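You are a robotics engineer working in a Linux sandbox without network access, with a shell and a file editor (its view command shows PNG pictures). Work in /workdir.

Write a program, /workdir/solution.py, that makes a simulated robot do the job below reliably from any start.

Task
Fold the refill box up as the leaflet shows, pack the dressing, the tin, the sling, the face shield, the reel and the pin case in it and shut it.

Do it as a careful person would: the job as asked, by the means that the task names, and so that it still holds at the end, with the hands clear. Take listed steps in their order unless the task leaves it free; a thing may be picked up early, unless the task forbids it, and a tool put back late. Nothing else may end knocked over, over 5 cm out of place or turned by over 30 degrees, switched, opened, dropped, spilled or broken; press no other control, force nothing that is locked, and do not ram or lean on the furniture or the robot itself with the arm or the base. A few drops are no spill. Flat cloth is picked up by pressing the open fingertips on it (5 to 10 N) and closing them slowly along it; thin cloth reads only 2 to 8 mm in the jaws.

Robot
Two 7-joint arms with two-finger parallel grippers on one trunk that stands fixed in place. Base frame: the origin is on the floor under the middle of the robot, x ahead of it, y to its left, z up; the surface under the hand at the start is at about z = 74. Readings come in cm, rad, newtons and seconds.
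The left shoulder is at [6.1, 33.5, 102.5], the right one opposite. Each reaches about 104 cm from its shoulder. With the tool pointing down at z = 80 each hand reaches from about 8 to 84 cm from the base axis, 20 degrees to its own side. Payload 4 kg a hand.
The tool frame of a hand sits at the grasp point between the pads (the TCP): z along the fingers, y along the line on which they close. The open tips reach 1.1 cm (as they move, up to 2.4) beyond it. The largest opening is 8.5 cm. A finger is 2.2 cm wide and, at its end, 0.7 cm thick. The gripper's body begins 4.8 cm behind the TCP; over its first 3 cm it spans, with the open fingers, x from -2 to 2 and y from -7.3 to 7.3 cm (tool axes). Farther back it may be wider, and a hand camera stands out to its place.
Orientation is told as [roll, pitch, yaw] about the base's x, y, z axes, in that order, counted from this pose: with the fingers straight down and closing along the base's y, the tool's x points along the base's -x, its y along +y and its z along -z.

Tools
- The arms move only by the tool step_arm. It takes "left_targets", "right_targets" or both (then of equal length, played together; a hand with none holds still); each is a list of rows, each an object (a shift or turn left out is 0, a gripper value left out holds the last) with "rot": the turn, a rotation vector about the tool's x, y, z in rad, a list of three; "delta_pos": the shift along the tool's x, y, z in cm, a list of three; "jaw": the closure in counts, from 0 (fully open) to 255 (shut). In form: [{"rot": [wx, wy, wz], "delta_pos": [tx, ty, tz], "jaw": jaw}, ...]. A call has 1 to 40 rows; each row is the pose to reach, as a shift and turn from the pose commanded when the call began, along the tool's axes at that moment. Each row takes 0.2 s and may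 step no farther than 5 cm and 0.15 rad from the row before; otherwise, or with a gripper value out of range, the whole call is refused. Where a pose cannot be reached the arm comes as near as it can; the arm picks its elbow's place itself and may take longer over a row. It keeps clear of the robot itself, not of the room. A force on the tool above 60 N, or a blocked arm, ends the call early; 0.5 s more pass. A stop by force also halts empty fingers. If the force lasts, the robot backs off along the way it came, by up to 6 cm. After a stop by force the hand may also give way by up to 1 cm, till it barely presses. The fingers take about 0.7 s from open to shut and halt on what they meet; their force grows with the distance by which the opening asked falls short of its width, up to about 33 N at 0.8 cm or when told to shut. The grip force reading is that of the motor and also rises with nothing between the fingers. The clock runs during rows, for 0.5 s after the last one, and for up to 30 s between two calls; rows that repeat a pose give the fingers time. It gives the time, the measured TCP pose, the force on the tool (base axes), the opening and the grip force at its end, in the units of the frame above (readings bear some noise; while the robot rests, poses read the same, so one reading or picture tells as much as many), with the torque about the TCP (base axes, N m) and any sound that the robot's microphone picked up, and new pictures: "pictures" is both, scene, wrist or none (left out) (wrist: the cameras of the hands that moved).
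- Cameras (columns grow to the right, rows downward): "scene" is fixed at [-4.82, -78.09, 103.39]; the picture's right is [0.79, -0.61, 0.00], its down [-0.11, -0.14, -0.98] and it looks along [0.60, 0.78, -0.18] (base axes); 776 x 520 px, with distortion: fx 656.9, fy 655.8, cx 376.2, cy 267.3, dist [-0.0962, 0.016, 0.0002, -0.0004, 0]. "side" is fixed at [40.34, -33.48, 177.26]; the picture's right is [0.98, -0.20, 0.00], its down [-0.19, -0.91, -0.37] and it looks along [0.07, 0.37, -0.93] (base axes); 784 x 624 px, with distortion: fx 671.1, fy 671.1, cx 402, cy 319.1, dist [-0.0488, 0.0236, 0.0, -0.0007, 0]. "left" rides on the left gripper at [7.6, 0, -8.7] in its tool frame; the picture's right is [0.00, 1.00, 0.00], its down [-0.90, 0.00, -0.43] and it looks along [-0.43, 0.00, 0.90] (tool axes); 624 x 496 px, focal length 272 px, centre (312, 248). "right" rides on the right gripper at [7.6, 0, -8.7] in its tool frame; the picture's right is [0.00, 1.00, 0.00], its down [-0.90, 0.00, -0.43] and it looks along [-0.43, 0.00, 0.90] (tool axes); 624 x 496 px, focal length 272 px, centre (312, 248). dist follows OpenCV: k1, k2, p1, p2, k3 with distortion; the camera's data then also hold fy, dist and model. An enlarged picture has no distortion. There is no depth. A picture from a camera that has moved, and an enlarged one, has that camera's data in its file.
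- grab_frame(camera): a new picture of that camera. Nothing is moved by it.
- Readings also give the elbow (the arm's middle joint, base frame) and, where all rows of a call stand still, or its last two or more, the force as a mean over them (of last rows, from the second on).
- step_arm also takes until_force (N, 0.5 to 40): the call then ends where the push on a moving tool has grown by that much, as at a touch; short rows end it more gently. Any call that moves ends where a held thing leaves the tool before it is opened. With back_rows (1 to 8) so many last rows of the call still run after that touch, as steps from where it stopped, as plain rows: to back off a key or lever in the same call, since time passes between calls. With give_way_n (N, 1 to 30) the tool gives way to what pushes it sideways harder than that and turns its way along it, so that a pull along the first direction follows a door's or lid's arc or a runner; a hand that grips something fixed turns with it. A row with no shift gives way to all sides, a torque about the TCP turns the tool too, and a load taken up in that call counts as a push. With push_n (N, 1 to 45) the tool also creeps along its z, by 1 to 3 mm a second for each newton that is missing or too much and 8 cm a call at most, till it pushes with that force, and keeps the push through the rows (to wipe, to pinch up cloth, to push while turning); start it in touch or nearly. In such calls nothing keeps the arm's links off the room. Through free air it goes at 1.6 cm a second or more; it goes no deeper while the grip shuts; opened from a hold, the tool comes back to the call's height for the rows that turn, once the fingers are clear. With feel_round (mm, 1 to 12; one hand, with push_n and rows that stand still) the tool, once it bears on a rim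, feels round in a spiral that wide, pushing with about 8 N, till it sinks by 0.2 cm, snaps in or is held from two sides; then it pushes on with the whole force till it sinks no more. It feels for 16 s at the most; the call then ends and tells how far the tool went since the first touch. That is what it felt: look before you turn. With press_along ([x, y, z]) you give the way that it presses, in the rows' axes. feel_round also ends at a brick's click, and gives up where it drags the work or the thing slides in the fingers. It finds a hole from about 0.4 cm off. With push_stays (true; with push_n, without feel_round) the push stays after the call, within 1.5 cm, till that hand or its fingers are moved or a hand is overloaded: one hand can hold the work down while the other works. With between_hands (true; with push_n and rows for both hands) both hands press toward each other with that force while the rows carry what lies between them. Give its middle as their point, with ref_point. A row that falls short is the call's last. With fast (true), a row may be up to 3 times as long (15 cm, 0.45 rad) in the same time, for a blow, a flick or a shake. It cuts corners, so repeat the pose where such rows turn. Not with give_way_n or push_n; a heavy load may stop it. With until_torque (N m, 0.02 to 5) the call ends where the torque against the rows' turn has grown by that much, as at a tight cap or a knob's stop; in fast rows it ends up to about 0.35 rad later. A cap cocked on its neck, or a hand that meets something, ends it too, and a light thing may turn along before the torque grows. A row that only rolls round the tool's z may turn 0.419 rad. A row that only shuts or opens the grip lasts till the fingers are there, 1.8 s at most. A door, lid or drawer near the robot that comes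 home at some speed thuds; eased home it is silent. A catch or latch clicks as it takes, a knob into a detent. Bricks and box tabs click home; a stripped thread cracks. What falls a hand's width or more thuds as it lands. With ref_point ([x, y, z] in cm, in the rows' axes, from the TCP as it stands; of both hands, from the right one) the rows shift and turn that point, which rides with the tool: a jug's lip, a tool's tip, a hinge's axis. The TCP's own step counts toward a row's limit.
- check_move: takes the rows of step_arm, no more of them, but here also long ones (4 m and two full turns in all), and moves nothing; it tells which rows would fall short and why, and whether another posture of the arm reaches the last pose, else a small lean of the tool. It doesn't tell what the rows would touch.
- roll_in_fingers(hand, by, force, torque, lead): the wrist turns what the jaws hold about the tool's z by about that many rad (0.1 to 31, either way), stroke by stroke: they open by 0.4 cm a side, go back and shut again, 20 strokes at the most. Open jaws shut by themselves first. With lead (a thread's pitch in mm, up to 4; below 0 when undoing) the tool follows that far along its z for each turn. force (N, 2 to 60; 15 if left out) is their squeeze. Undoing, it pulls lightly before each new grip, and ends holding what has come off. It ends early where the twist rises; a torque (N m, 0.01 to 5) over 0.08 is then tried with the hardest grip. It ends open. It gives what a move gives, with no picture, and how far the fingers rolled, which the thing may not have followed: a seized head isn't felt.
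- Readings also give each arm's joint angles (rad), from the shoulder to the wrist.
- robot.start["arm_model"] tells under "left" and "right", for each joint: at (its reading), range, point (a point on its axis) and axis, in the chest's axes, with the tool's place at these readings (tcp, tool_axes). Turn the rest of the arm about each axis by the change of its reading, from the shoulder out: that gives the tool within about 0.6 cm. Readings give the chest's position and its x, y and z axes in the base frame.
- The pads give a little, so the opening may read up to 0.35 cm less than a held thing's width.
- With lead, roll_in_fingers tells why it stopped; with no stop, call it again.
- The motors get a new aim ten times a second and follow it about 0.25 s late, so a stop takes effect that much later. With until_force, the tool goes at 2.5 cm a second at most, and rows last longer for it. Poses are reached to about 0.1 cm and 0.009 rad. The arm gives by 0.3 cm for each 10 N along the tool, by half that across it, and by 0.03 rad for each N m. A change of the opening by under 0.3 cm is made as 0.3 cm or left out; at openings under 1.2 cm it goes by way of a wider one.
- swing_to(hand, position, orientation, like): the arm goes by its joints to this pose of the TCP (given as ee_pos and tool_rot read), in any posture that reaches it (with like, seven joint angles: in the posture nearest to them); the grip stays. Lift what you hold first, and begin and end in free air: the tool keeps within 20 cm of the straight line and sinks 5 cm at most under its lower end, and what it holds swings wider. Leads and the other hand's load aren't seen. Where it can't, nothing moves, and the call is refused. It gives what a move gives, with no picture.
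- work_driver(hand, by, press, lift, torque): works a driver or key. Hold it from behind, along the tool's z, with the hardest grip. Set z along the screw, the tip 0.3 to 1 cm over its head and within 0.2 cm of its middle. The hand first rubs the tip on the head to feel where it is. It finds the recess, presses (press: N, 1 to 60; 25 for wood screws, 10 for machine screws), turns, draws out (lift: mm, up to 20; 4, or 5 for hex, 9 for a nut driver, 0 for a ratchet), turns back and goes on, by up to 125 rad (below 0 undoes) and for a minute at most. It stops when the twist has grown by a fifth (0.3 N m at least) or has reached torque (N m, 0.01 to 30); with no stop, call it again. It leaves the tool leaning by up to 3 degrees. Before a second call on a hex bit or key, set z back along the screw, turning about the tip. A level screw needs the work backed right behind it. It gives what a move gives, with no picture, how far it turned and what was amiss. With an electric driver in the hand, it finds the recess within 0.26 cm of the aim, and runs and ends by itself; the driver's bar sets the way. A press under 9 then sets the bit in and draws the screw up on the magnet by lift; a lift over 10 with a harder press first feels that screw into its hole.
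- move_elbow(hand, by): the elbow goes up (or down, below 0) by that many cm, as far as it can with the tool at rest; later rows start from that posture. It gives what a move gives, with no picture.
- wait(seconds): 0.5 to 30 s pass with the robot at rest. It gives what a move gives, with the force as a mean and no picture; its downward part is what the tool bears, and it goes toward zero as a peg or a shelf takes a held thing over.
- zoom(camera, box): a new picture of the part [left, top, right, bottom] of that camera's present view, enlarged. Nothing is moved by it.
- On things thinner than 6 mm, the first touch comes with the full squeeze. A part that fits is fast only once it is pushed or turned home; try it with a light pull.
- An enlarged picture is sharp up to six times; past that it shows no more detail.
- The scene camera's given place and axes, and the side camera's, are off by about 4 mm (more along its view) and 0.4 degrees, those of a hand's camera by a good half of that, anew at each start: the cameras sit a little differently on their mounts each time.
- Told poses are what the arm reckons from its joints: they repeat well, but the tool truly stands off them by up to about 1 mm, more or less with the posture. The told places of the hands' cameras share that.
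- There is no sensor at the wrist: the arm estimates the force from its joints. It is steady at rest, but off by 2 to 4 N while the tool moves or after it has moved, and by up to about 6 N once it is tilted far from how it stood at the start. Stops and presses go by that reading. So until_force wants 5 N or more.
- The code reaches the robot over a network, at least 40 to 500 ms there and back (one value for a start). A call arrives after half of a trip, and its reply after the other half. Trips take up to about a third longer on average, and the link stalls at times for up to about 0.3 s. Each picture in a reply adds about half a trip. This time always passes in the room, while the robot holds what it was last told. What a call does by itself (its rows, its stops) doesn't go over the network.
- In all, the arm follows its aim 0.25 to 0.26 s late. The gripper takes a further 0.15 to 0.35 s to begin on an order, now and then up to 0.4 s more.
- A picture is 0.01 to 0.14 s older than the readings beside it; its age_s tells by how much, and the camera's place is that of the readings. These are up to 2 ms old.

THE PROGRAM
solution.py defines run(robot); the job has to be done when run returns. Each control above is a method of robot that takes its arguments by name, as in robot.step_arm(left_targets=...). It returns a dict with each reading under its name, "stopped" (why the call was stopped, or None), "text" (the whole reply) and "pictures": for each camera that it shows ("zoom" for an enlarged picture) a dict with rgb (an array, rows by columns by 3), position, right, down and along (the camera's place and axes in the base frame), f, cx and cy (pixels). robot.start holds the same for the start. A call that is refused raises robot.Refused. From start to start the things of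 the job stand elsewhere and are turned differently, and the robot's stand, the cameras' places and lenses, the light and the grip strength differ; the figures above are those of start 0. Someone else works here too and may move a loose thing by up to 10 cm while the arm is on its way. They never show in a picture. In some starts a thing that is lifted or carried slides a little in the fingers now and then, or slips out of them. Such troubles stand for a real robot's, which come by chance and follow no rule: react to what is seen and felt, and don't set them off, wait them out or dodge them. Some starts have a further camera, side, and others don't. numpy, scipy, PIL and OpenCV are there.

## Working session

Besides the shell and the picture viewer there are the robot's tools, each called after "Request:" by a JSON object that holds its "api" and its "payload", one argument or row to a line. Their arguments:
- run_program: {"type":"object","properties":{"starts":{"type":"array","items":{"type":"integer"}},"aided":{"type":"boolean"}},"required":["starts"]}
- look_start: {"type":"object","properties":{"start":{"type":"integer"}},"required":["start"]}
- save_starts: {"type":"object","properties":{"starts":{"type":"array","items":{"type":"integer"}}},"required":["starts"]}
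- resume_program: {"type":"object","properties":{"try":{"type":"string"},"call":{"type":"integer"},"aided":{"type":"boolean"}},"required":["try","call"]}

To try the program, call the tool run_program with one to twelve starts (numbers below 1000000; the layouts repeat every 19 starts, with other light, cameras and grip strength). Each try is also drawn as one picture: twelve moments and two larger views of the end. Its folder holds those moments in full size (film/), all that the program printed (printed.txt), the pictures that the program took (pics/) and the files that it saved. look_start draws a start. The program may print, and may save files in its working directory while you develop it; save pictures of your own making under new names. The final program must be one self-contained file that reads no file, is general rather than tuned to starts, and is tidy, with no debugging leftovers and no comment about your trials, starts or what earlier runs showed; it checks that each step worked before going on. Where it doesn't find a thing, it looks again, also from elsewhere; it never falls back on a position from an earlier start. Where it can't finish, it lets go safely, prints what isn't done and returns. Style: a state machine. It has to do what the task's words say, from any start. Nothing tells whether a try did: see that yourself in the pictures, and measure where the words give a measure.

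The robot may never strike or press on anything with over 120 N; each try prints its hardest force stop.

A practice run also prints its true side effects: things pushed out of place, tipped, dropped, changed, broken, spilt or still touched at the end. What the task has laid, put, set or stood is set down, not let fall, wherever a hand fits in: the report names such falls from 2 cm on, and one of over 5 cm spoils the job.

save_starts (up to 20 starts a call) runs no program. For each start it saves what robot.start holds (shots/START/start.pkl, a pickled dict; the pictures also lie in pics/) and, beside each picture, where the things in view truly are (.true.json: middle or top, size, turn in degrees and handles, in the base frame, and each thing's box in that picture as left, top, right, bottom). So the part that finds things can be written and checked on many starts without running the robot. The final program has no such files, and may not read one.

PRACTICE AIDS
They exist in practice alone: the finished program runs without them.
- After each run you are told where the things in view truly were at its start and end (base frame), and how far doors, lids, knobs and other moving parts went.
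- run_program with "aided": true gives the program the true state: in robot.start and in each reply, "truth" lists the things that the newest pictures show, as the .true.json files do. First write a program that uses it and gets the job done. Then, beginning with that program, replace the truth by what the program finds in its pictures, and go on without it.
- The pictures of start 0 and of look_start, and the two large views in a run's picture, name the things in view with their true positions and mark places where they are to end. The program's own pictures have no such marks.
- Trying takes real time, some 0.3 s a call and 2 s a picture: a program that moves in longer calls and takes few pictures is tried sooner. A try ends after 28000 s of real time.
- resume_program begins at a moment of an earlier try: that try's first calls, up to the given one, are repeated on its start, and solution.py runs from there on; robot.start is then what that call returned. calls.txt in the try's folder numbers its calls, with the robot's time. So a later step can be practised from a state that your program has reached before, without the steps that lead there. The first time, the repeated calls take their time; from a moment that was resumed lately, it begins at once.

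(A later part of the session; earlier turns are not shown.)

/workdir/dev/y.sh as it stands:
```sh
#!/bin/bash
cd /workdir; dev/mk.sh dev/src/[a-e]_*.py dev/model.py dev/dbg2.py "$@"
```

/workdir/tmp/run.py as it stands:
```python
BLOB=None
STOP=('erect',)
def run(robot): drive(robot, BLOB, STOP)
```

```bash
cd /workdir && cat dev/src/c_box.py dev/src/d_eyes.py
```

```text
# ---------------------------------------------------------------- the box and its contents
# Box frame: origin under the middle of the floor, y toward the lid; the near side is that of negative x.

CARD = 0.3
SIDE_HINGE, EAR_HINGE, WALL_HINGE, WALL = 10.66, 7.33, 7.66, 4.9
WING_HINGE, LID, FLAP = 10.2, 14.29, 4.1
FLAP_HINGE = WALL_HINGE + WALL + LID
ENDS = {'near': -1, 'far': 1, 'front': -1, 'back': 1}


def strip(inner, outer):
    """Outline of a panel across the middle of the blank, from (half width, y) at both its ends."""
    return [inner, outer, (-outer[0], outer[1]), (-inner[0], inner[1])]


def panel_table():
    """For each panel: the one it hangs on, the way out from its hinge, and its flat outline, which begins on the hinge."""
    panels = {'floor': (None, EY, strip((10.66, -7.66), (10.66, 7.66))),
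              'front wall': ('floor', -EY, strip((10.8, -7.66), (10.8, -12.56))),
              'wall top': ('front wall', -EY, strip((10.4, -12.56), (10.4, -13.22))),
              'inner wall': ('wall top', -EY, strip((10.4, -13.22), (10.15, -18.05))),
              'back wall': ('floor', EY, strip((10.8, 7.66), (10.8, 12.56))),
              'lid': ('back wall', EY, strip((10.2, 12.56), (10.2, 26.85))),
              'flap': ('lid', EY, strip((9.5, 26.85), (8.5, 30.95)))}
    side = [(10.66, -7.33), (15.65, -7.33), (15.65, 7.33), (10.66, 7.33)]
    ear = [(10.9, 7.33), (15.45, 7.33), (15.45, 11.2), (14.5, 13.1), (10.9, 13.1)]
    wing = [(10.2, 13.3), (11.5, 13.9), (12.5, 15), (13.5, 16.7), (14.3, 18.2), (14.3, 24.5), (10.2, 26.2)]
    for name in ('near', 'far'):
        sx = ENDS[name]
        panels[f'{name} side'] = ('floor', sx * EX, vec(sx, 1) * side)
        panels[f'{name} wing'] = ('lid', sx * EX, vec(sx, 1) * wing)
        for end in ('front', 'back'):
            panels[f'{name} {end} ear'] = (f'{name} side', ENDS[end] * EY, vec(sx, ENDS[end]) * ear)
    return {name: (parent, out, np.array([(x, y, z) for z in (0, CARD) for x, y in outline]))
            for name, (parent, out, outline) in panels.items()}


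PANELS = panel_table()


def folded(angles):
    """Corners of all panels in the box frame, with the hinges at these angles."""
    motions, corners = {None: (np.eye(3), np.zeros(3))}, []
    for name, (parent, out, outline) in PANELS.items():
        R, t = motions[parent]
        if angles.get(name):
            hinge, bend = outline[0] + UP * CARD / 2, turn(np.cross(out, UP) * np.radians(angles[name]))
            R, t = R @ bend, t + R @ (hinge - bend @ hinge)
        motions[name] = R, t
        corners.append(outline @ R.T + t)
    return corners


def footprint(angles):
    """Points along the edges of all panels."""
    return np.vstack([np.linspace(c[:len(c) // 2], np.roll(c[:len(c) // 2], 1, 0), 5).reshape(-1, 3) for c in folded(angles)])


# ---------------------------------------------------------------- seeing

CARD_TINT = 0.04     # how much redder the card is than the table, as log(red / green)


def blurred(image, sigma):
    return cv2.GaussianBlur(image, (0, 0), sigma)


def grown(mask, radius):
    disc = cv2.getStructuringElement(cv2.MORPH_ELLIPSE, (2 * abs(radius) + 1,) * 2)
    return (cv2.dilate if radius > 0 else cv2.erode)(mask.astype(np.uint8), disc) > 0


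def climb(score, values, steps, halvings):
    """Raise the score by trying a step up and down in each value, with ever smaller steps."""
    values, steps = np.array(values, float), np.array(steps, float)
    best = score(values)
    for _ in range(halvings + 1):
        for _ in range(12):
            before = best
            for move in np.vstack([np.diag(steps), -np.diag(steps)]):
                while (tried := score(values + move)) > best:
                    best, values = tried, values + move
            if best == before:
                break
        steps /= 2
    return values, best


class View:
    """A picture from a hand camera, with the camera's place."""

    def __init__(self, picture, error=np.zeros(4)):
        self.rgb = picture['rgb']
        self.f, self.centre = picture['f'], vec(picture['cx'], picture['cy']) - 0.5
        self.told = picture['position'], np.column_stack([picture['right'], picture['down'], picture['along']])
        self.place(error)

    def place(self, error):
        position, axes = self.told
        self.position, self.axes = position + axes @ error[:3], axes @ yawed(error[3])

    def project(self, points):
        local = (points - self.position) @ self.axes
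        return self.centre + self.f * local[..., :2] / np.maximum(local[..., 2:], 1)

    def back_project(self, pixels, height):
        rays = np.concatenate([(pixels - self.centre) / self.f, np.ones_like(pixels[..., :1])], -1) @ self.axes.T
        return self.position + rays * (TABLE + height - self.position[2]) / np.minimum(rays[..., 2:], -0.05)

    def sample(self, image, points):
        pixels = self.project(points)
        return ndimage.map_coordinates(image, [pixels[..., 1], pixels[..., 0]], order=1)

    def cover(self, solids, scale=1):
        """Mask of what convex solids, given by their corners, cover in the picture."""
        mask = np.zeros(np.multiply(self.rgb.shape[:2], scale), np.uint8)
        for corners in solids:
            pixels = (np.clip(self.project(corners), -3000, 3000) + 0.5) * scale - 0.5
            cv2.fillConvexPoly(mask, cv2.convexHull(np.round(pixels * 16).astype(np.int32)), 1, shift=4)
        return mask

    def read_colours(self, balls):
        """Tell card (1) from table and coloured things (-1), and from what the arms hide (0)."""
        levels = np.log(blurred(self.rgb.astype(np.float32), 1.2) + 1)
        light, red, blue = levels.mean(2), levels[..., 0] - levels[..., 1], levels[..., 2] - levels[..., 1]
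        self.light = light - np.percentile(light[:len(light) // 2], 70)
        self.pixels = np.dstack(np.meshgrid(*map(np.arange, light.shape[::-1]))).astype(float)
        rays = self.back_project(self.pixels[::4, ::4], 0) - self.position
        offsets = balls[0] - self.position
        nearest = np.maximum(rays @ offsets.T, 0) / np.linalg.norm(rays, axis=2, keepdims=True)
        hidden = ((offsets ** 2).sum(1) - nearest ** 2 < (balls[1] + 0.8) ** 2).any(2)
        self.hidden = cv2.resize(hidden.astype(np.float32), light.shape[::-1]) > 0
        plain = (self.light > -0.6) & ~self.hidden
        bins = np.arange(-0.4, 0.4, 0.002)
        counts = ndimage.gaussian_filter1d(np.histogram(blurred(red, 2)[plain], bins)[0] * 1.0, 2) ** 0.4
        apart = round(CARD_TINT / 0.002)
        table = bins[np.argmax(counts[:-apart] * counts[apart:] - 0.5 * counts[apart // 2:-apart // 2] ** 2)] + 0.001
        self.red = red - table
        self.blue = blue - np.median(blue[plain & (np.abs(self.red) < 0.015)])
        self.coloured = grown(grown(np.hypot(self.red, self.blue) > 0.16, -3), 3) & (self.light > -1.6)
        self.card = np.clip(2.5 * (self.red / CARD_TINT - 0.5), -1, 1)
        self.card[self.coloured] = -1
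        self.card[self.hidden | grown(grown((self.light < -0.85) & ~self.coloured, -3), 5)] = 0
        return self

    def plain_behind(self, pose):
        """Whether only light things without colour lie behind the open pads."""
        around = [(x, s * y, z) for s in (-1, 1) for x, y, z in ((1.5, 4.6, 1.8), (1.5, 3.7, 1.6), (0, 3.6, 1.1), (-1.3, 3.7, 1.1),
                                                                (-1.5, 3.7, 0), (-1.5, 3.8, -1.2))]
        points = pose.p + np.array(around) @ pose.R.T
        return not self.sample(np.float32(self.coloured | (self.light < -0.7)), points).any()


def camera_error(picture, pose):
    """How the camera sits off its told place (shift along its axes, roll), seen from the outline of the open pads."""
    edges, half = [], OPEN / 2
    for s in (-1, 1):
        for a, b, out in (((0.87, half + 0.15, 0), (0.87, half + 0.55, 0), UP),
                          ((0.6, half, 0), (-0.85, half, 0), -EY),
                          ((-1.06, half, -0.4), (-1.06, half, -3), -EY)):
            line = np.linspace(a, b, 12) + UP * tip_reach(OPEN)
            edges.append(np.array([line + out * 0.05, line - out * 0.05]) * vec(1, s, 1))
    points, error = pose.p + np.concatenate(edges, 1) @ pose.R.T, np.zeros(4)
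    for sigma in (4, 2, 1):
        grey = blurred(picture['rgb'].mean(2), sigma)
        level = grey.mean()

        def misfit(e):
            outside, inside = View(picture, e).sample(grey, points)
            return 0.004 * (e @ e) - np.mean(outside - inside) * sigma / level

        simplex = error + np.vstack([np.zeros(4), 0.1 * np.eye(4)])
        error = optimize.minimize(misfit, error, method='Nelder-Mead', options={'initial_simplex': simplex, 'xatol': 2e-3}).x
    return error


def fit_box(views, frame, angles, free=()):
    """The frame, and the angles of the free panels, with which the box's silhouette fits the views best."""
    evidence = [cv2.resize(view.card, None, fx=2, fy=2) for view in views]
    start = np.array([frame.x, frame.y, frame.yaw] + [angles[name] for name in free])
    spread = np.array([1, 1, 3] + [25] * len(free))
    fold = functools.lru_cache(64)(lambda values: folded({**angles, **dict(zip(free, values))}))

    def score(values):
        place = Frame(*values[:3])
        solids = [place.to_base(corners) for corners in fold(tuple(values[3:]))]
        total = 0
        for view, card in zip(views, evidence):
            mask = view.cover(solids, 2)
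            total += cv2.mean(card, mask)[0] * cv2.countNonZero(mask)
        return total / 4 - 12 * np.sqrt(0.01 + ((values - start) / spread) ** 2).sum()

    values = start
    for first in range(3, len(start) - (len(free) > 1)):        # panels are tried in pairs, as one may hang on the other
        choices = [[*range(0, 106, 15), value] for value in values[first:first + 2]]
        values = max((np.r_[values[:first], pair, values[first + 2:]] for pair in itertools.product(*choices)), key=score)
    values = climb(score, values, [0.4, 0.4, 1] + [8] * len(free), 4)[0]
    return Frame(*values[:3]), {**angles, **dict(zip(free, values[3:]))}


def agreement(views, frame, angles):
    """Share of the silhouette's rim that looks as it should, and how many pixels of it are in sight."""
    solids, right, seen = [frame.to_base(corners) for corners in folded(angles)], 0, 0
    for view in views:
        mask, skip = view.cover(solids), round(90 / max(view.position[2] - TABLE, 15))
        for sign in (1, -1):
            ring = grown(mask, -sign * skip) ^ grown(mask, -sign * (skip + 3))
            right += np.sum(sign * view.card[ring] > 0)
            seen += np.count_nonzero(view.card[ring])
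    return right / max(seen, 1), seen / 6


def top_map(views, name, step):
    """A quantity of the views laid out on the table, as an array over x and y, with the places of its cells."""
    x, y = np.meshgrid(np.arange(5, 105, step), np.arange(-50, 80, step), indexing='ij')
    points = np.dstack([x, y, np.full_like(x, TABLE + CARD)])
    total, count = 0, 0
    for view in views:
        valid = view.sample((view.card != 0).astype(np.float32), points) > 0.9
        total = total + view.sample(getattr(view, name).astype(np.float32), points) * valid
        count = count + valid
    return (total / np.maximum(count, 1)).astype(np.float32), points


def search_box(views, angles, yaws):
    """A rough frame of the box, wherever it lies in the views."""
    step, half = 0.7, 52
    card, points = top_map(views, 'card', step)
    corners, best = folded(angles), (-np.inf,)
    for yaw in yaws:
        mask = np.zeros((2 * half + 1,) * 2, np.uint8)
        for panel in corners:
            cells = (panel @ yawed(yaw).T)[:, 1::-1] / step + half
            cv2.fillConvexPoly(mask, cv2.convexHull(np.round(cells).astype(np.int32)), 1)
        scores = cv2.filter2D(card, -1, np.float32(2 * mask) - grown(mask, 4) - 0.6 * grown(mask, -4).astype(np.float32),
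                              borderType=cv2.BORDER_CONSTANT)
        at = np.unravel_index(scores.argmax(), scores.shape)
        best = max(best, (scores[at], *points[at][:2], yaw))
    return Frame(*best[1:])


class Table:
    """The room on the table: its near edge, the leaflet's foot, and how far each place is from leaflet and tray."""
    STEP = 0.5

    def __init__(self, views, solids):
        card, points = top_map(views, 'card', self.STEP)
        self.corner, x, y = points[0, 0, :2], points[..., 0], points[..., 1]
        box = np.zeros(card.shape, np.uint8)
        for corners in solids:
            cells = (corners[:, :2] - self.corner)[:, ::-1] / self.STEP
            cv2.fillConvexPoly(box, cv2.convexHull(np.round(cells).astype(np.int32)), 1)
        box = grown(box, 3)
        band = (y[0] > -10) & (y[0] < 45)
        bare = ((card < -0.4) | box)[:, band].mean(1)
        rise = np.median(np.abs(np.gradient(top_map(views, 'light', self.STEP)[0][:, band], axis=0)), axis=1)
        self.edge = x[:, 0][((bare < 0.7) | (rise > 0.06)) & (x[:, 0] < 45)].max(initial=15)
        leaflet = grown(grown((card > 0) & ~box & (x > self.edge + 40) & (y > -30) & (y < 60), -4), 4)
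        self.leaflet = x[leaflet].min(initial=self.edge + 60)
        coloured = (top_map(views, 'coloured', self.STEP)[0] > 0.4) & (x > self.edge) & (y > -45)
        tray = grown(grown(grown(coloured, 3), -5), 2)
        self.tray = y[tray].max(initial=-15)
        self.distances = ndimage.distance_transform_edt(~(leaflet | tray)) * self.STEP

    def distance(self, points):
        cells = np.moveaxis((points[..., :2] - self.corner) / self.STEP, -1, 0)
        return ndimage.map_coordinates(self.distances, cells, order=1, mode='nearest')

    def spot(self, outline, least_x, least_y):
        """The free place for this outline, with the lid to the left, that lies nearest to the right arm."""
        frames = [Frame(x, y, 0) for x in np.arange(least_x, self.leaflet - 20.5) for y in np.arange(least_y, 40)]
        return min(frames, key=lambda f: f.y + 0.9 * f.x + 20 * max(0, 2 - self.distance(f.to_base(outline)).min()))

    def route(self, outline, start, goal):
        """Frames a short step apart that lead the outline from start to goal, past leaflet and tray."""
        middle = (outline.min(0) + outline.max(0)) / 2
        a, b = (vec(*f.to_base(middle)[:2], wrap(f.yaw)) for f in (start, goal))

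        def frames(via):
            legs = [np.linspace(p, q, int(np.linalg.norm((q - p) * vec(1, 1, 0.3)) / 1.5) + 2)[1:] for p, q in ((a, via), (via, b))]
            return [Frame(*(place[:2] - (yawed(place[2]) @ middle)[:2]), place[2]) for place in np.vstack(legs)]

        def cost(route):
            room = self.distance(np.array([f.to_base(outline) for f in route])).min(1)
            overhang = self.edge + 12 - np.array([f.x for f in route])
            return len(route) + 6 * np.maximum(3 - room, 0) @ np.maximum(3 - room, 0) + np.maximum(overhang, 0).sum()

        vias = [vec((a[0] + b[0]) / 2 + dx, (a[1] + b[1]) / 2 + dy, a[2] + (b[2] - a[2]) * share)
                for dx in range(-12, 13, 3) for dy in range(-3, 13, 3) for share in (0.1, 0.5, 0.9)]
        return [start] + min(map(frames, vias), key=cost)
```

```bash
cd /workdir && cat dev/src/e_job.py; cat dev/r.sh; cat tmp/x.py
```

```text
# ---------------------------------------------------------------- the job

HOLDS = {            # the point of the box that is pressed, the way the wrist leans, the lean, the opening, the force
    'floor by right': ((-2, -2.3, CARD), (-0.6, -0.8), 30, 6, 34),
    'floor by left': ((3.4, 5.4, CARD), (0.4, 1), 30, 5, 34),
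    'near floor by right': ((-7, -1.3, CARD), (-1, -0.3), 20, 5, 34),
    'lid by right': ((0, 14.1, CARD), (0, -1), 34, 5, 34),
    'front wall by right': ((0, -7.3, 5.3), (0, -1), 50, 4, 15)}
ERECT = {'front wall': 90, 'wall top': 85, 'inner wall': 95, 'near side': 89, 'far side': 89}


class Job:
    """The state machine: each state does one step, checks it and names the next state."""

    def __init__(self, robot):
        self.robot = robot
        readings = dict(robot.start)
        self.left, self.right = Hand(robot, readings, 'left'), Hand(robot, readings, 'right')
        self.left.other, self.right.other = self.right, self.left
        self.camera_errors = {'left': [], 'right': []}
        self.angles = dict.fromkeys(PANELS, 0)
        self.box = self.table = self.held = None

    # ------------------------------------------------------------ looking

    def picture(self, hand):
        time.sleep(0.2)
        picture = self.robot.grab_frame(camera=hand.side)['pictures'][hand.side]
        errors = self.camera_errors[hand.side]
        view = View(picture, np.median(errors or [np.zeros(4)], axis=0)).read_colours(hand.other.balls())
        if len(errors) < 7 and hand.opening > OPEN - 0.1:
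            error = camera_error(picture, hand.measured())
            view.place(error)
            if view.plain_behind(hand.measured()):
                errors.append(error)
            view.place(np.median(errors or [np.zeros(4)], axis=0))
        return view

    def look(self, hand, *free):
        """Bring the box's frame, and the angles of the named panels, up to date from where the hand is."""
        self.locate([self.picture(hand)], free)
        if self.held and np.linalg.norm(self.box.to_base(self.held[2]) - self.held[1].measured().tips()) > 3:
            raise Trouble('the box is not under the holding hand')

    def locate(self, views, free=()):
        for yaws in (None, range(-30, 31, 3), range(-180, 180, 5)):
            if self.box or yaws and len(yaws) > 30:
                rough = search_box(views, self.angles, np.add(yaws, self.box.yaw if self.box else 0)) if yaws else self.box
                frame, angles = fit_box(views, rough, self.angles, free)
                share, rim = agreement(views, frame, angles)
                if share > 0.88 and rim > 200:
                    self.box, self.angles = frame, angles
                    return
        raise Trouble('the box is not to be seen as it should be')

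    def expect(self, hand, name, low, high=120):
        """Look whether a panel has stayed folded by an angle in this range."""
        self.look(hand, name)
        if not low <= self.angles[name] <= high:
            raise Trouble(f'the {name} stands at {self.angles[name]:.0f} degrees')

    # ------------------------------------------------------------ holding and sliding

    def park(self, hand):
        s = 1 if hand is self.left else -1
        place = vec(44, min(self.box.y + s * 26, 52) if self.box else s * 32, TABLE + 23)
        hand.travel([Pose(place, TOOL_DOWN, OPEN)], height=18)
        hand.straighten()

    def let_go(self):
        if self.held:
            self.held[1].release()
            self.held = None

    def hold(self, name):
        """Have one hand press the box down on the table, unless it does so already."""
        if self.held and self.held[0] == name:
            return
        hand = self.left if name.endswith('left') else self.right
        self.let_go()
        self.park(hand.other)
        point, toward, lean, width, force = HOLDS[name]

        def above(height, width):
            pose, = self.box.place([edge_at(vec(*point) + height * UP, vec(*toward, 0), lean, width)])
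            return pose if pose.R[2, 0] > 0 else pose.flipped()

        hand.travel([above(max(4, 11 - point[2]), OPEN), above(0, width)], either_way=False)
        self.look(hand)
        hand.follow([above(1.2, width)])
        self.touch(hand, point[2])
        self.held = name, hand, vec(*point)
        hand.bear(force)

    def touch(self, hand, height):
        """Lower the hand until its lowest fingertip meets the box, which should be at this height."""
        touched = hand.feel(-3 * UP, 6)
        pose = hand.measured()
        lowest = pose.tips()[2] - 1.1 * abs(pose.R[2, 0]) - pose.width / 2 * abs(pose.R[2, 1])
        if not touched or abs(lowest - TABLE - height) > 0.7:
            raise Trouble(f'the {hand.side} hand does not find the box under it')

    def slide(self, goal, points):
        """Press fingertips on these points of the box, by hand, and slide it over the table to the goal."""
        def tracks():
            route = self.table.route(footprint(self.angles), self.box, goal)
            return {hand: np.array([f.to_base(vec(*point, CARD)) for f in route]) for hand, point in points.items()}

        self.let_go()
        poses = {}
        for hand, track in tracks().items():
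            toward = (hand.arm.shoulder - track) * vec(1, 1, 0)
            lean = np.clip(2 * (np.linalg.norm(toward, axis=1).max() - 64), 6, 40)
            pose = edge_at(track[0], toward.mean(0), lean, 0)
            hand.travel([pose.shifted(11 * UP).opened(OPEN)] + [pose.shifted(p - track[0]) for p in track[::3]])
            poses[hand] = hand.alike(pose).shifted(-track[0])
        self.locate([self.picture(hand) for hand in points])
        paths = tracks()
        for hand, track in paths.items():
            hand.follow([poses[hand].shifted(track[0] + 1.2 * UP)])
        for hand in paths:
            self.touch(hand, CARD)
        for hand, track in paths.items():
            lead = track[-1] + 0.7 * unit(track[-1] - track[-2])       # the arm trails by its give
            paths[hand] = [hand.pose.shifted(p - track[0] - 0.7 * UP) for p in (track[0], *track, lead, lead)]
        move_together(paths)
        move_together({hand: [hand.pose.shifted(z * UP).opened(OPEN * (z > 2)) for z in (1, 4, 7, 10, 12, 12)] for hand in paths})
        self.box = goal
        self.locate([self.picture(hand) for hand in points])

    # ------------------------------------------------------------ folding one panel

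    def finger(self, hinge, out, x, z, width=OPEN):
        """The pose with the outer fingertip's inner edge x out from a hinge and z above the table."""
        return self.box.place([finger_at(hinge + out * x + UP * z, leaning(out, 4), out, width)])[0]

    def lift(self, hand, hinge, out, length, preload, angle, then=(), clear=0.8):
        """Lift a flat panel by its edge: a fingertip on the table presses the edge toward the hinge and rises.

        Returns the finger's pose as a function of its place, corrected by what the touches told."""
        at = functools.partial(self.finger, hinge, out)
        hand.travel([at(length + clear, 12), at(length + clear, 1.2), *(at(*place) for place in then)])
        self.look(hand)
        hand.follow([at(length + clear, 7), at(length + clear, 1.2), at(length + 0.8, 1.2)])
        above, outward = hand.pose.p, self.box.axes @ out
        if not hand.feel(-2.2 * UP):
            raise Trouble('no table is felt beside the panel')
        floor = 1.22 + (hand.pose.p - above)[2]
        if abs(floor) > 0.6:
            raise Trouble('something lies in the way beside the panel')
        for more in (0, 3, 5):
            x, low = length - 0.085 * (preload + more), floor - 0.15 - more / 30
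            hand.follow([at(length + 0.8, low), at(x, low), at(x, low)])
            for _ in range(2):
                missing = preload + more - hand.force @ outward
                if missing > 1.5:
                    x -= min(0.7, 0.12 * missing)
                    hand.follow([at(x, low)] * 2)
            moved = hand.measured().p - above
            edge, rise = 0.8 + moved @ outward, 1.22 + moved[2] - floor
            if hand.force @ outward > preload - 5 and abs(edge) < 1 and rise < 0.15:
                hand.follow([at(x - length + length * cos(a), floor + length * sin(a) - a / 200)
                             for a in np.linspace(0, angle, int(angle / 11) + 2)[1:]])
                if angle > 60 or hand.force @ outward > 0.3 * preload:
                    return lambda x, z, width=OPEN: at(x + edge, z + floor, width)
            elif rise < 0.1:                                                # the edge stands off the table already
                return lambda x, z, width=OPEN: at(x, z + floor, width)
            hand.follow([hand.pose.shifted(UP), at(length + 1, 1.2 + (hand.pose.p - above)[2] + 1), at(length + 1, floor + 0.1)])
        raise Trouble('the fingertip slips off the edge of the panel')

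    def raise_panel(self, hand, hinge, out, length, preload, angle, then, width=OPEN, first=40):
        """Lift a panel, get behind it, push it up to an angle and go on through the places that follow."""
        at = self.lift(hand, hinge, out, length, preload, first, then[-1:])
        back = [at(length * cos(first) + 1, length * sin(first)), at(length + 0.5, 1.2), at(length + 0.4, 0.1)]
        up = [at(length * cos(a) - 0.7, max(0.1, length * sin(a) - 1), np.interp(a, [40, 85], [OPEN, width]))
              for a in np.arange(15, angle + 1, 11)]
        hand.follow(back)
        hand.follow(up + [at(*place) for place in then])
        return at

    def crease(self, hand, name, hinge, out, length, preload, dwell):
        """Fold a panel right over, so that it springs back to stand about upright."""
        def arc(a, radius=min(length - 0.9, 4)):
            return radius * cos(a), radius * sin(a) + 0.25, 5

        over = [arc(a) for a in np.linspace(112, 176, 6)] + [arc(176)] * dwell
        at = self.raise_panel(hand, hinge, out, length, preload, 92, over, width=5)
        hand.follow([at(*arc(a)) for a in (140, 105, 70)] + [at(*arc(70, 7)), at(4, 14)])
        self.angles[name] = 90
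        self.expect(hand, name, 68)

    def raise_side(self, hand, end, y):
        """Push a side upright; the finger stays against it."""
        out = ENDS[end] * EX
        return self.raise_panel(hand, out * SIDE_HINGE + y * EY, out, 5, 13, 70, [(0.4, 4)] + [(-0.3, 4)] * 3)

    # ------------------------------------------------------------ the states

    def survey(self):
        """Find the box, and the room that the table leaves for it."""
        self.park(self.right)
        views = []
        for x, y, z in ((56, 20, 104), (34, 20, 108), (42, 36, 108), (46, 4, 108)):
            self.left.travel([Pose(vec(x, y, z), TOOL_DOWN, OPEN)], height=24, either_way=False)
            self.left.straighten()
            views.append(self.picture(self.left))
            with contextlib.suppress(Trouble):
                if len(views) > 1:
                    self.locate(views)
                    break
        else:
            raise Trouble('the box is not found')
        self.table = Table(views, [self.box.to_base(corners) for corners in folded(self.angles)])
        for hand in (self.left, self.right):
            hand.walls[1:] = [(vec(1, 0, -0.35), self.table.leaflet - 0.35 * TABLE)]
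        return 'place'

    def place(self):
        """Slide the blank to where the hands can get at all its panels."""
        outline = np.vstack([footprint(self.angles), vec(0, -19.5, 0)])
        goal = self.table.spot(outline, max(47, self.table.edge + 19), 16)

        def strain(points):
            left, right = (np.array([f.to_base(vec(*point, 0)) for f in (self.box, goal)]) for point in points.values())
            reach = np.linalg.norm([left - self.left.arm.shoulder, right - self.right.arm.shoulder] * vec(1, 1, 0), axis=2)
            return sum(np.maximum(excess, 0).sum() for excess in (
                reach - 64, 5 * (28 - reach), 5 * (self.table.edge + 3 - right[:, 0]), 2 * (right[:, 1] - left[:, 1] + 10)))

        for _ in range(5):
            if self.box.distance(goal) < 1.8:
                return 'crease_ears'
            self.slide(goal, min(({self.left: (-12 * s, 21), self.right: (13 * s, -10)} for s in (1, -1)), key=strain))
        raise Trouble('the blank does not follow the hands')

    def crease_ears(self):
        for side, end in (('far', 'front'), ('far', 'back'), ('near', 'back'), ('near', 'front')):
            name = f'{side} {end} ear'
            if self.angles[name] < 68:
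                hand = self.right if name == 'near front ear' else self.left
                self.hold(f'floor by {hand.other.side}')
                hinge = vec(ENDS[side] * (13.8 if end == 'back' else 12.9), ENDS[end] * EAR_HINGE, 0)
                self.crease(hand, name, hinge, ENDS[end] * EY, 5.78, 8, 0)
        return 'crease_inner_wall'

    def crease_inner_wall(self):
        """Bend the inner wall over at the wall's top, so that it will roll into the box."""
        self.hold('floor by left')
        at = self.raise_panel(self.right, vec(0, -12.9, 0), -EY, 5.05, 12, 81, [(-0.7, 4, 4), (-1.9, 3.6, 4)], width=4, first=50)
        for place in ((-2.9, 2.8), (-3.4, 1.8), (-3.6, 1), (-3.6, 0.4)):
            self.right.follow([at(*place, 4)] * 2)
        self.right.follow([at(-3.4, 2, 4), at(-1.4, 4, 4), at(1.6, 4.5, 4), at(2.1, 8), at(10, 11)])
        self.angles.update({'wall top': 75, 'inner wall': 25})
        self.look(self.right, 'wall top', 'inner wall')
        return 'raise_front_wall'

    def raise_front_wall(self):
        """Leave the front wall standing aslant, so that a finger can get under it."""
        self.hold('floor by left')
        at = self.lift(self.right, vec(-2.5, -WALL_HINGE, 0), -EY, 5.2, 12, 68)
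        self.right.follow([at(6.5, 4), at(7, 9), at(5, 14)])
        self.angles['front wall'] = 35
        self.look(self.right, 'front wall')
        return 'raise_near_side'

    def raise_near_side(self):
        self.hold('floor by left')
        at = self.raise_side(self.right, 'near', -1)
        self.right.follow([at(4.6, 3.6), at(4.6, 9), at(4, 14)])
        self.angles['near side'] = 46
        self.expect(self.right, 'near side', 30)
        return 'erect'

    def erect(self):
        """Stand the sides and the front wall up, and roll the inner wall over their ears until its tabs click."""
        left, right = self.left, self.right
        self.hold('near floor by right')
        self.raise_side(left, 'far', 4.5)
        astride, = self.box.place([finger_at(vec(11.15, 5.2, 1.6), -UP, heading(35), OPEN)])
        left.follow([astride], step=0.7, angle=0.08)
        self.touch(left, CARD)
        left.bear(40)
        self.let_go()
        self.held = 'astride', left, self.box.to_local(left.measured().tips())
        self.angles['far side'] = 85

        def corner(x, y, z, way, lean, width):
            out = heading(-way)
            return self.box.place([finger_at(vec(x, y, z) - 1.1 * np.cross(UP, out), leaning(out, lean), out, width)])[0]

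        right.travel([corner(-9, -13.3, 13, 60, 9, OPEN), corner(-11, -13.3, 1, 60, 9, OPEN), corner(-5, -7.5, 0.7, 90, 0, 0)])
        self.look(right, 'front wall')
        under = [corner(x, -13.3, z, 60, 9, OPEN) for x, z in ((-11, 1), (-10, 1), (-8.6, 1.8), (-7.2, 2.1), (-6.2, 2.1), (-6.2, 1.2))]
        up = [corner(x, y, z, 60, lean, width) for x, y, z, lean, width in (
            (-6.3, -12.2, 1.7, 9, OPEN), (-6.3, -10.9, 3, 5, OPEN), (-7.1, -9.4, 3.6, 2, 6.8), (-8.3, -7.0, 3.7, 0, 4.2))]
        square = [corner(-8.2, -7.0, 3.9, 60, 22, 7.5), corner(-7, -7.1, 3.8, 90, 38, 5.5)]
        roll = [corner(-7, -7.3, z, 90, lean, width)
                for z, lean, width in ((3.7, 40, 4.8), (3.2, 25, 4.2), (2.5, 15, 3.6), (1.4, 4, 3), (0.7, 0, 2.6), (0.7, 0, 0))]
        right.travel(under + up + square + roll)
        right.follow(under[1:], step=1)
        for pose in up + square:
            right.follow(blend(right.pose, pose, 7) + [pose])
        left.heard = right.heard = ''
        for pose in roll:
            right.follow(blend(right.pose, pose, 5) + [pose])
        for z, lean in itertools.islice(itertools.cycle(((1.5, 12), (0.8, 0))), 8):
            if right.opening < 1.15 and lean:
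                break
            right.follow([corner(-7, -7.5, z, 90, lean, 0)] * 2, angle=0.05)
        right.follow([corner(-7, -7.9, 0.7, 90, 0, 1.25)] * 5)
        self.let_go()
        left.follow([left.pose.shifted(vec(0.5, 0, 6)).opened(OPEN)])
        over, = self.box.place([tips_at(vec(6, -7.2, 6.6), leaning(EX, 20), EX, 0)])
        left.travel([over.shifted(3 * UP), over], height=10)
        for force in (20, 30, 40):
            if 'click' not in left.heard + right.heard:
                left.feel(-3 * UP, force)
                left.follow([over])
        left.follow([over.shifted(vec(2, 2, 8)).opened(OPEN)])
        right.follow([corner(-7, -8.6, 1.7, 90, 0, 3)] * 3)
        right.follow([right.pose.shifted(8 * UP), right.pose.shifted(14 * UP).opened(OPEN)])
        if 'click' not in left.heard + right.heard:
            raise Trouble('the tabs have not clicked')
        self.angles.update(ERECT)
        self.look(right, 'front wall', 'near side', 'far side')
        return None
#!/bin/bash
# r.sh <snapshot pkl or -> <stop state or -> [extra py file]
cd /workdir
{ if [ "$1" = - ]; then echo "BLOB=None"; else echo "BLOB='$(base64 -w0 $1)'"; fi
  echo "STOP=('$2',)"; echo "def run(robot): drive(robot, BLOB, STOP)"; } > tmp/run.py
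dev/y.sh tmp/run.py $3
SNAP=(lambda h: h.side=='left' and Debug.job.right.opening<2, vec(0,-5,4), 100)
def run(robot): drive(robot,BLOB,STOP,prepare=lambda j: j.angles.update({'wall top':10,'inner wall':84}))
```

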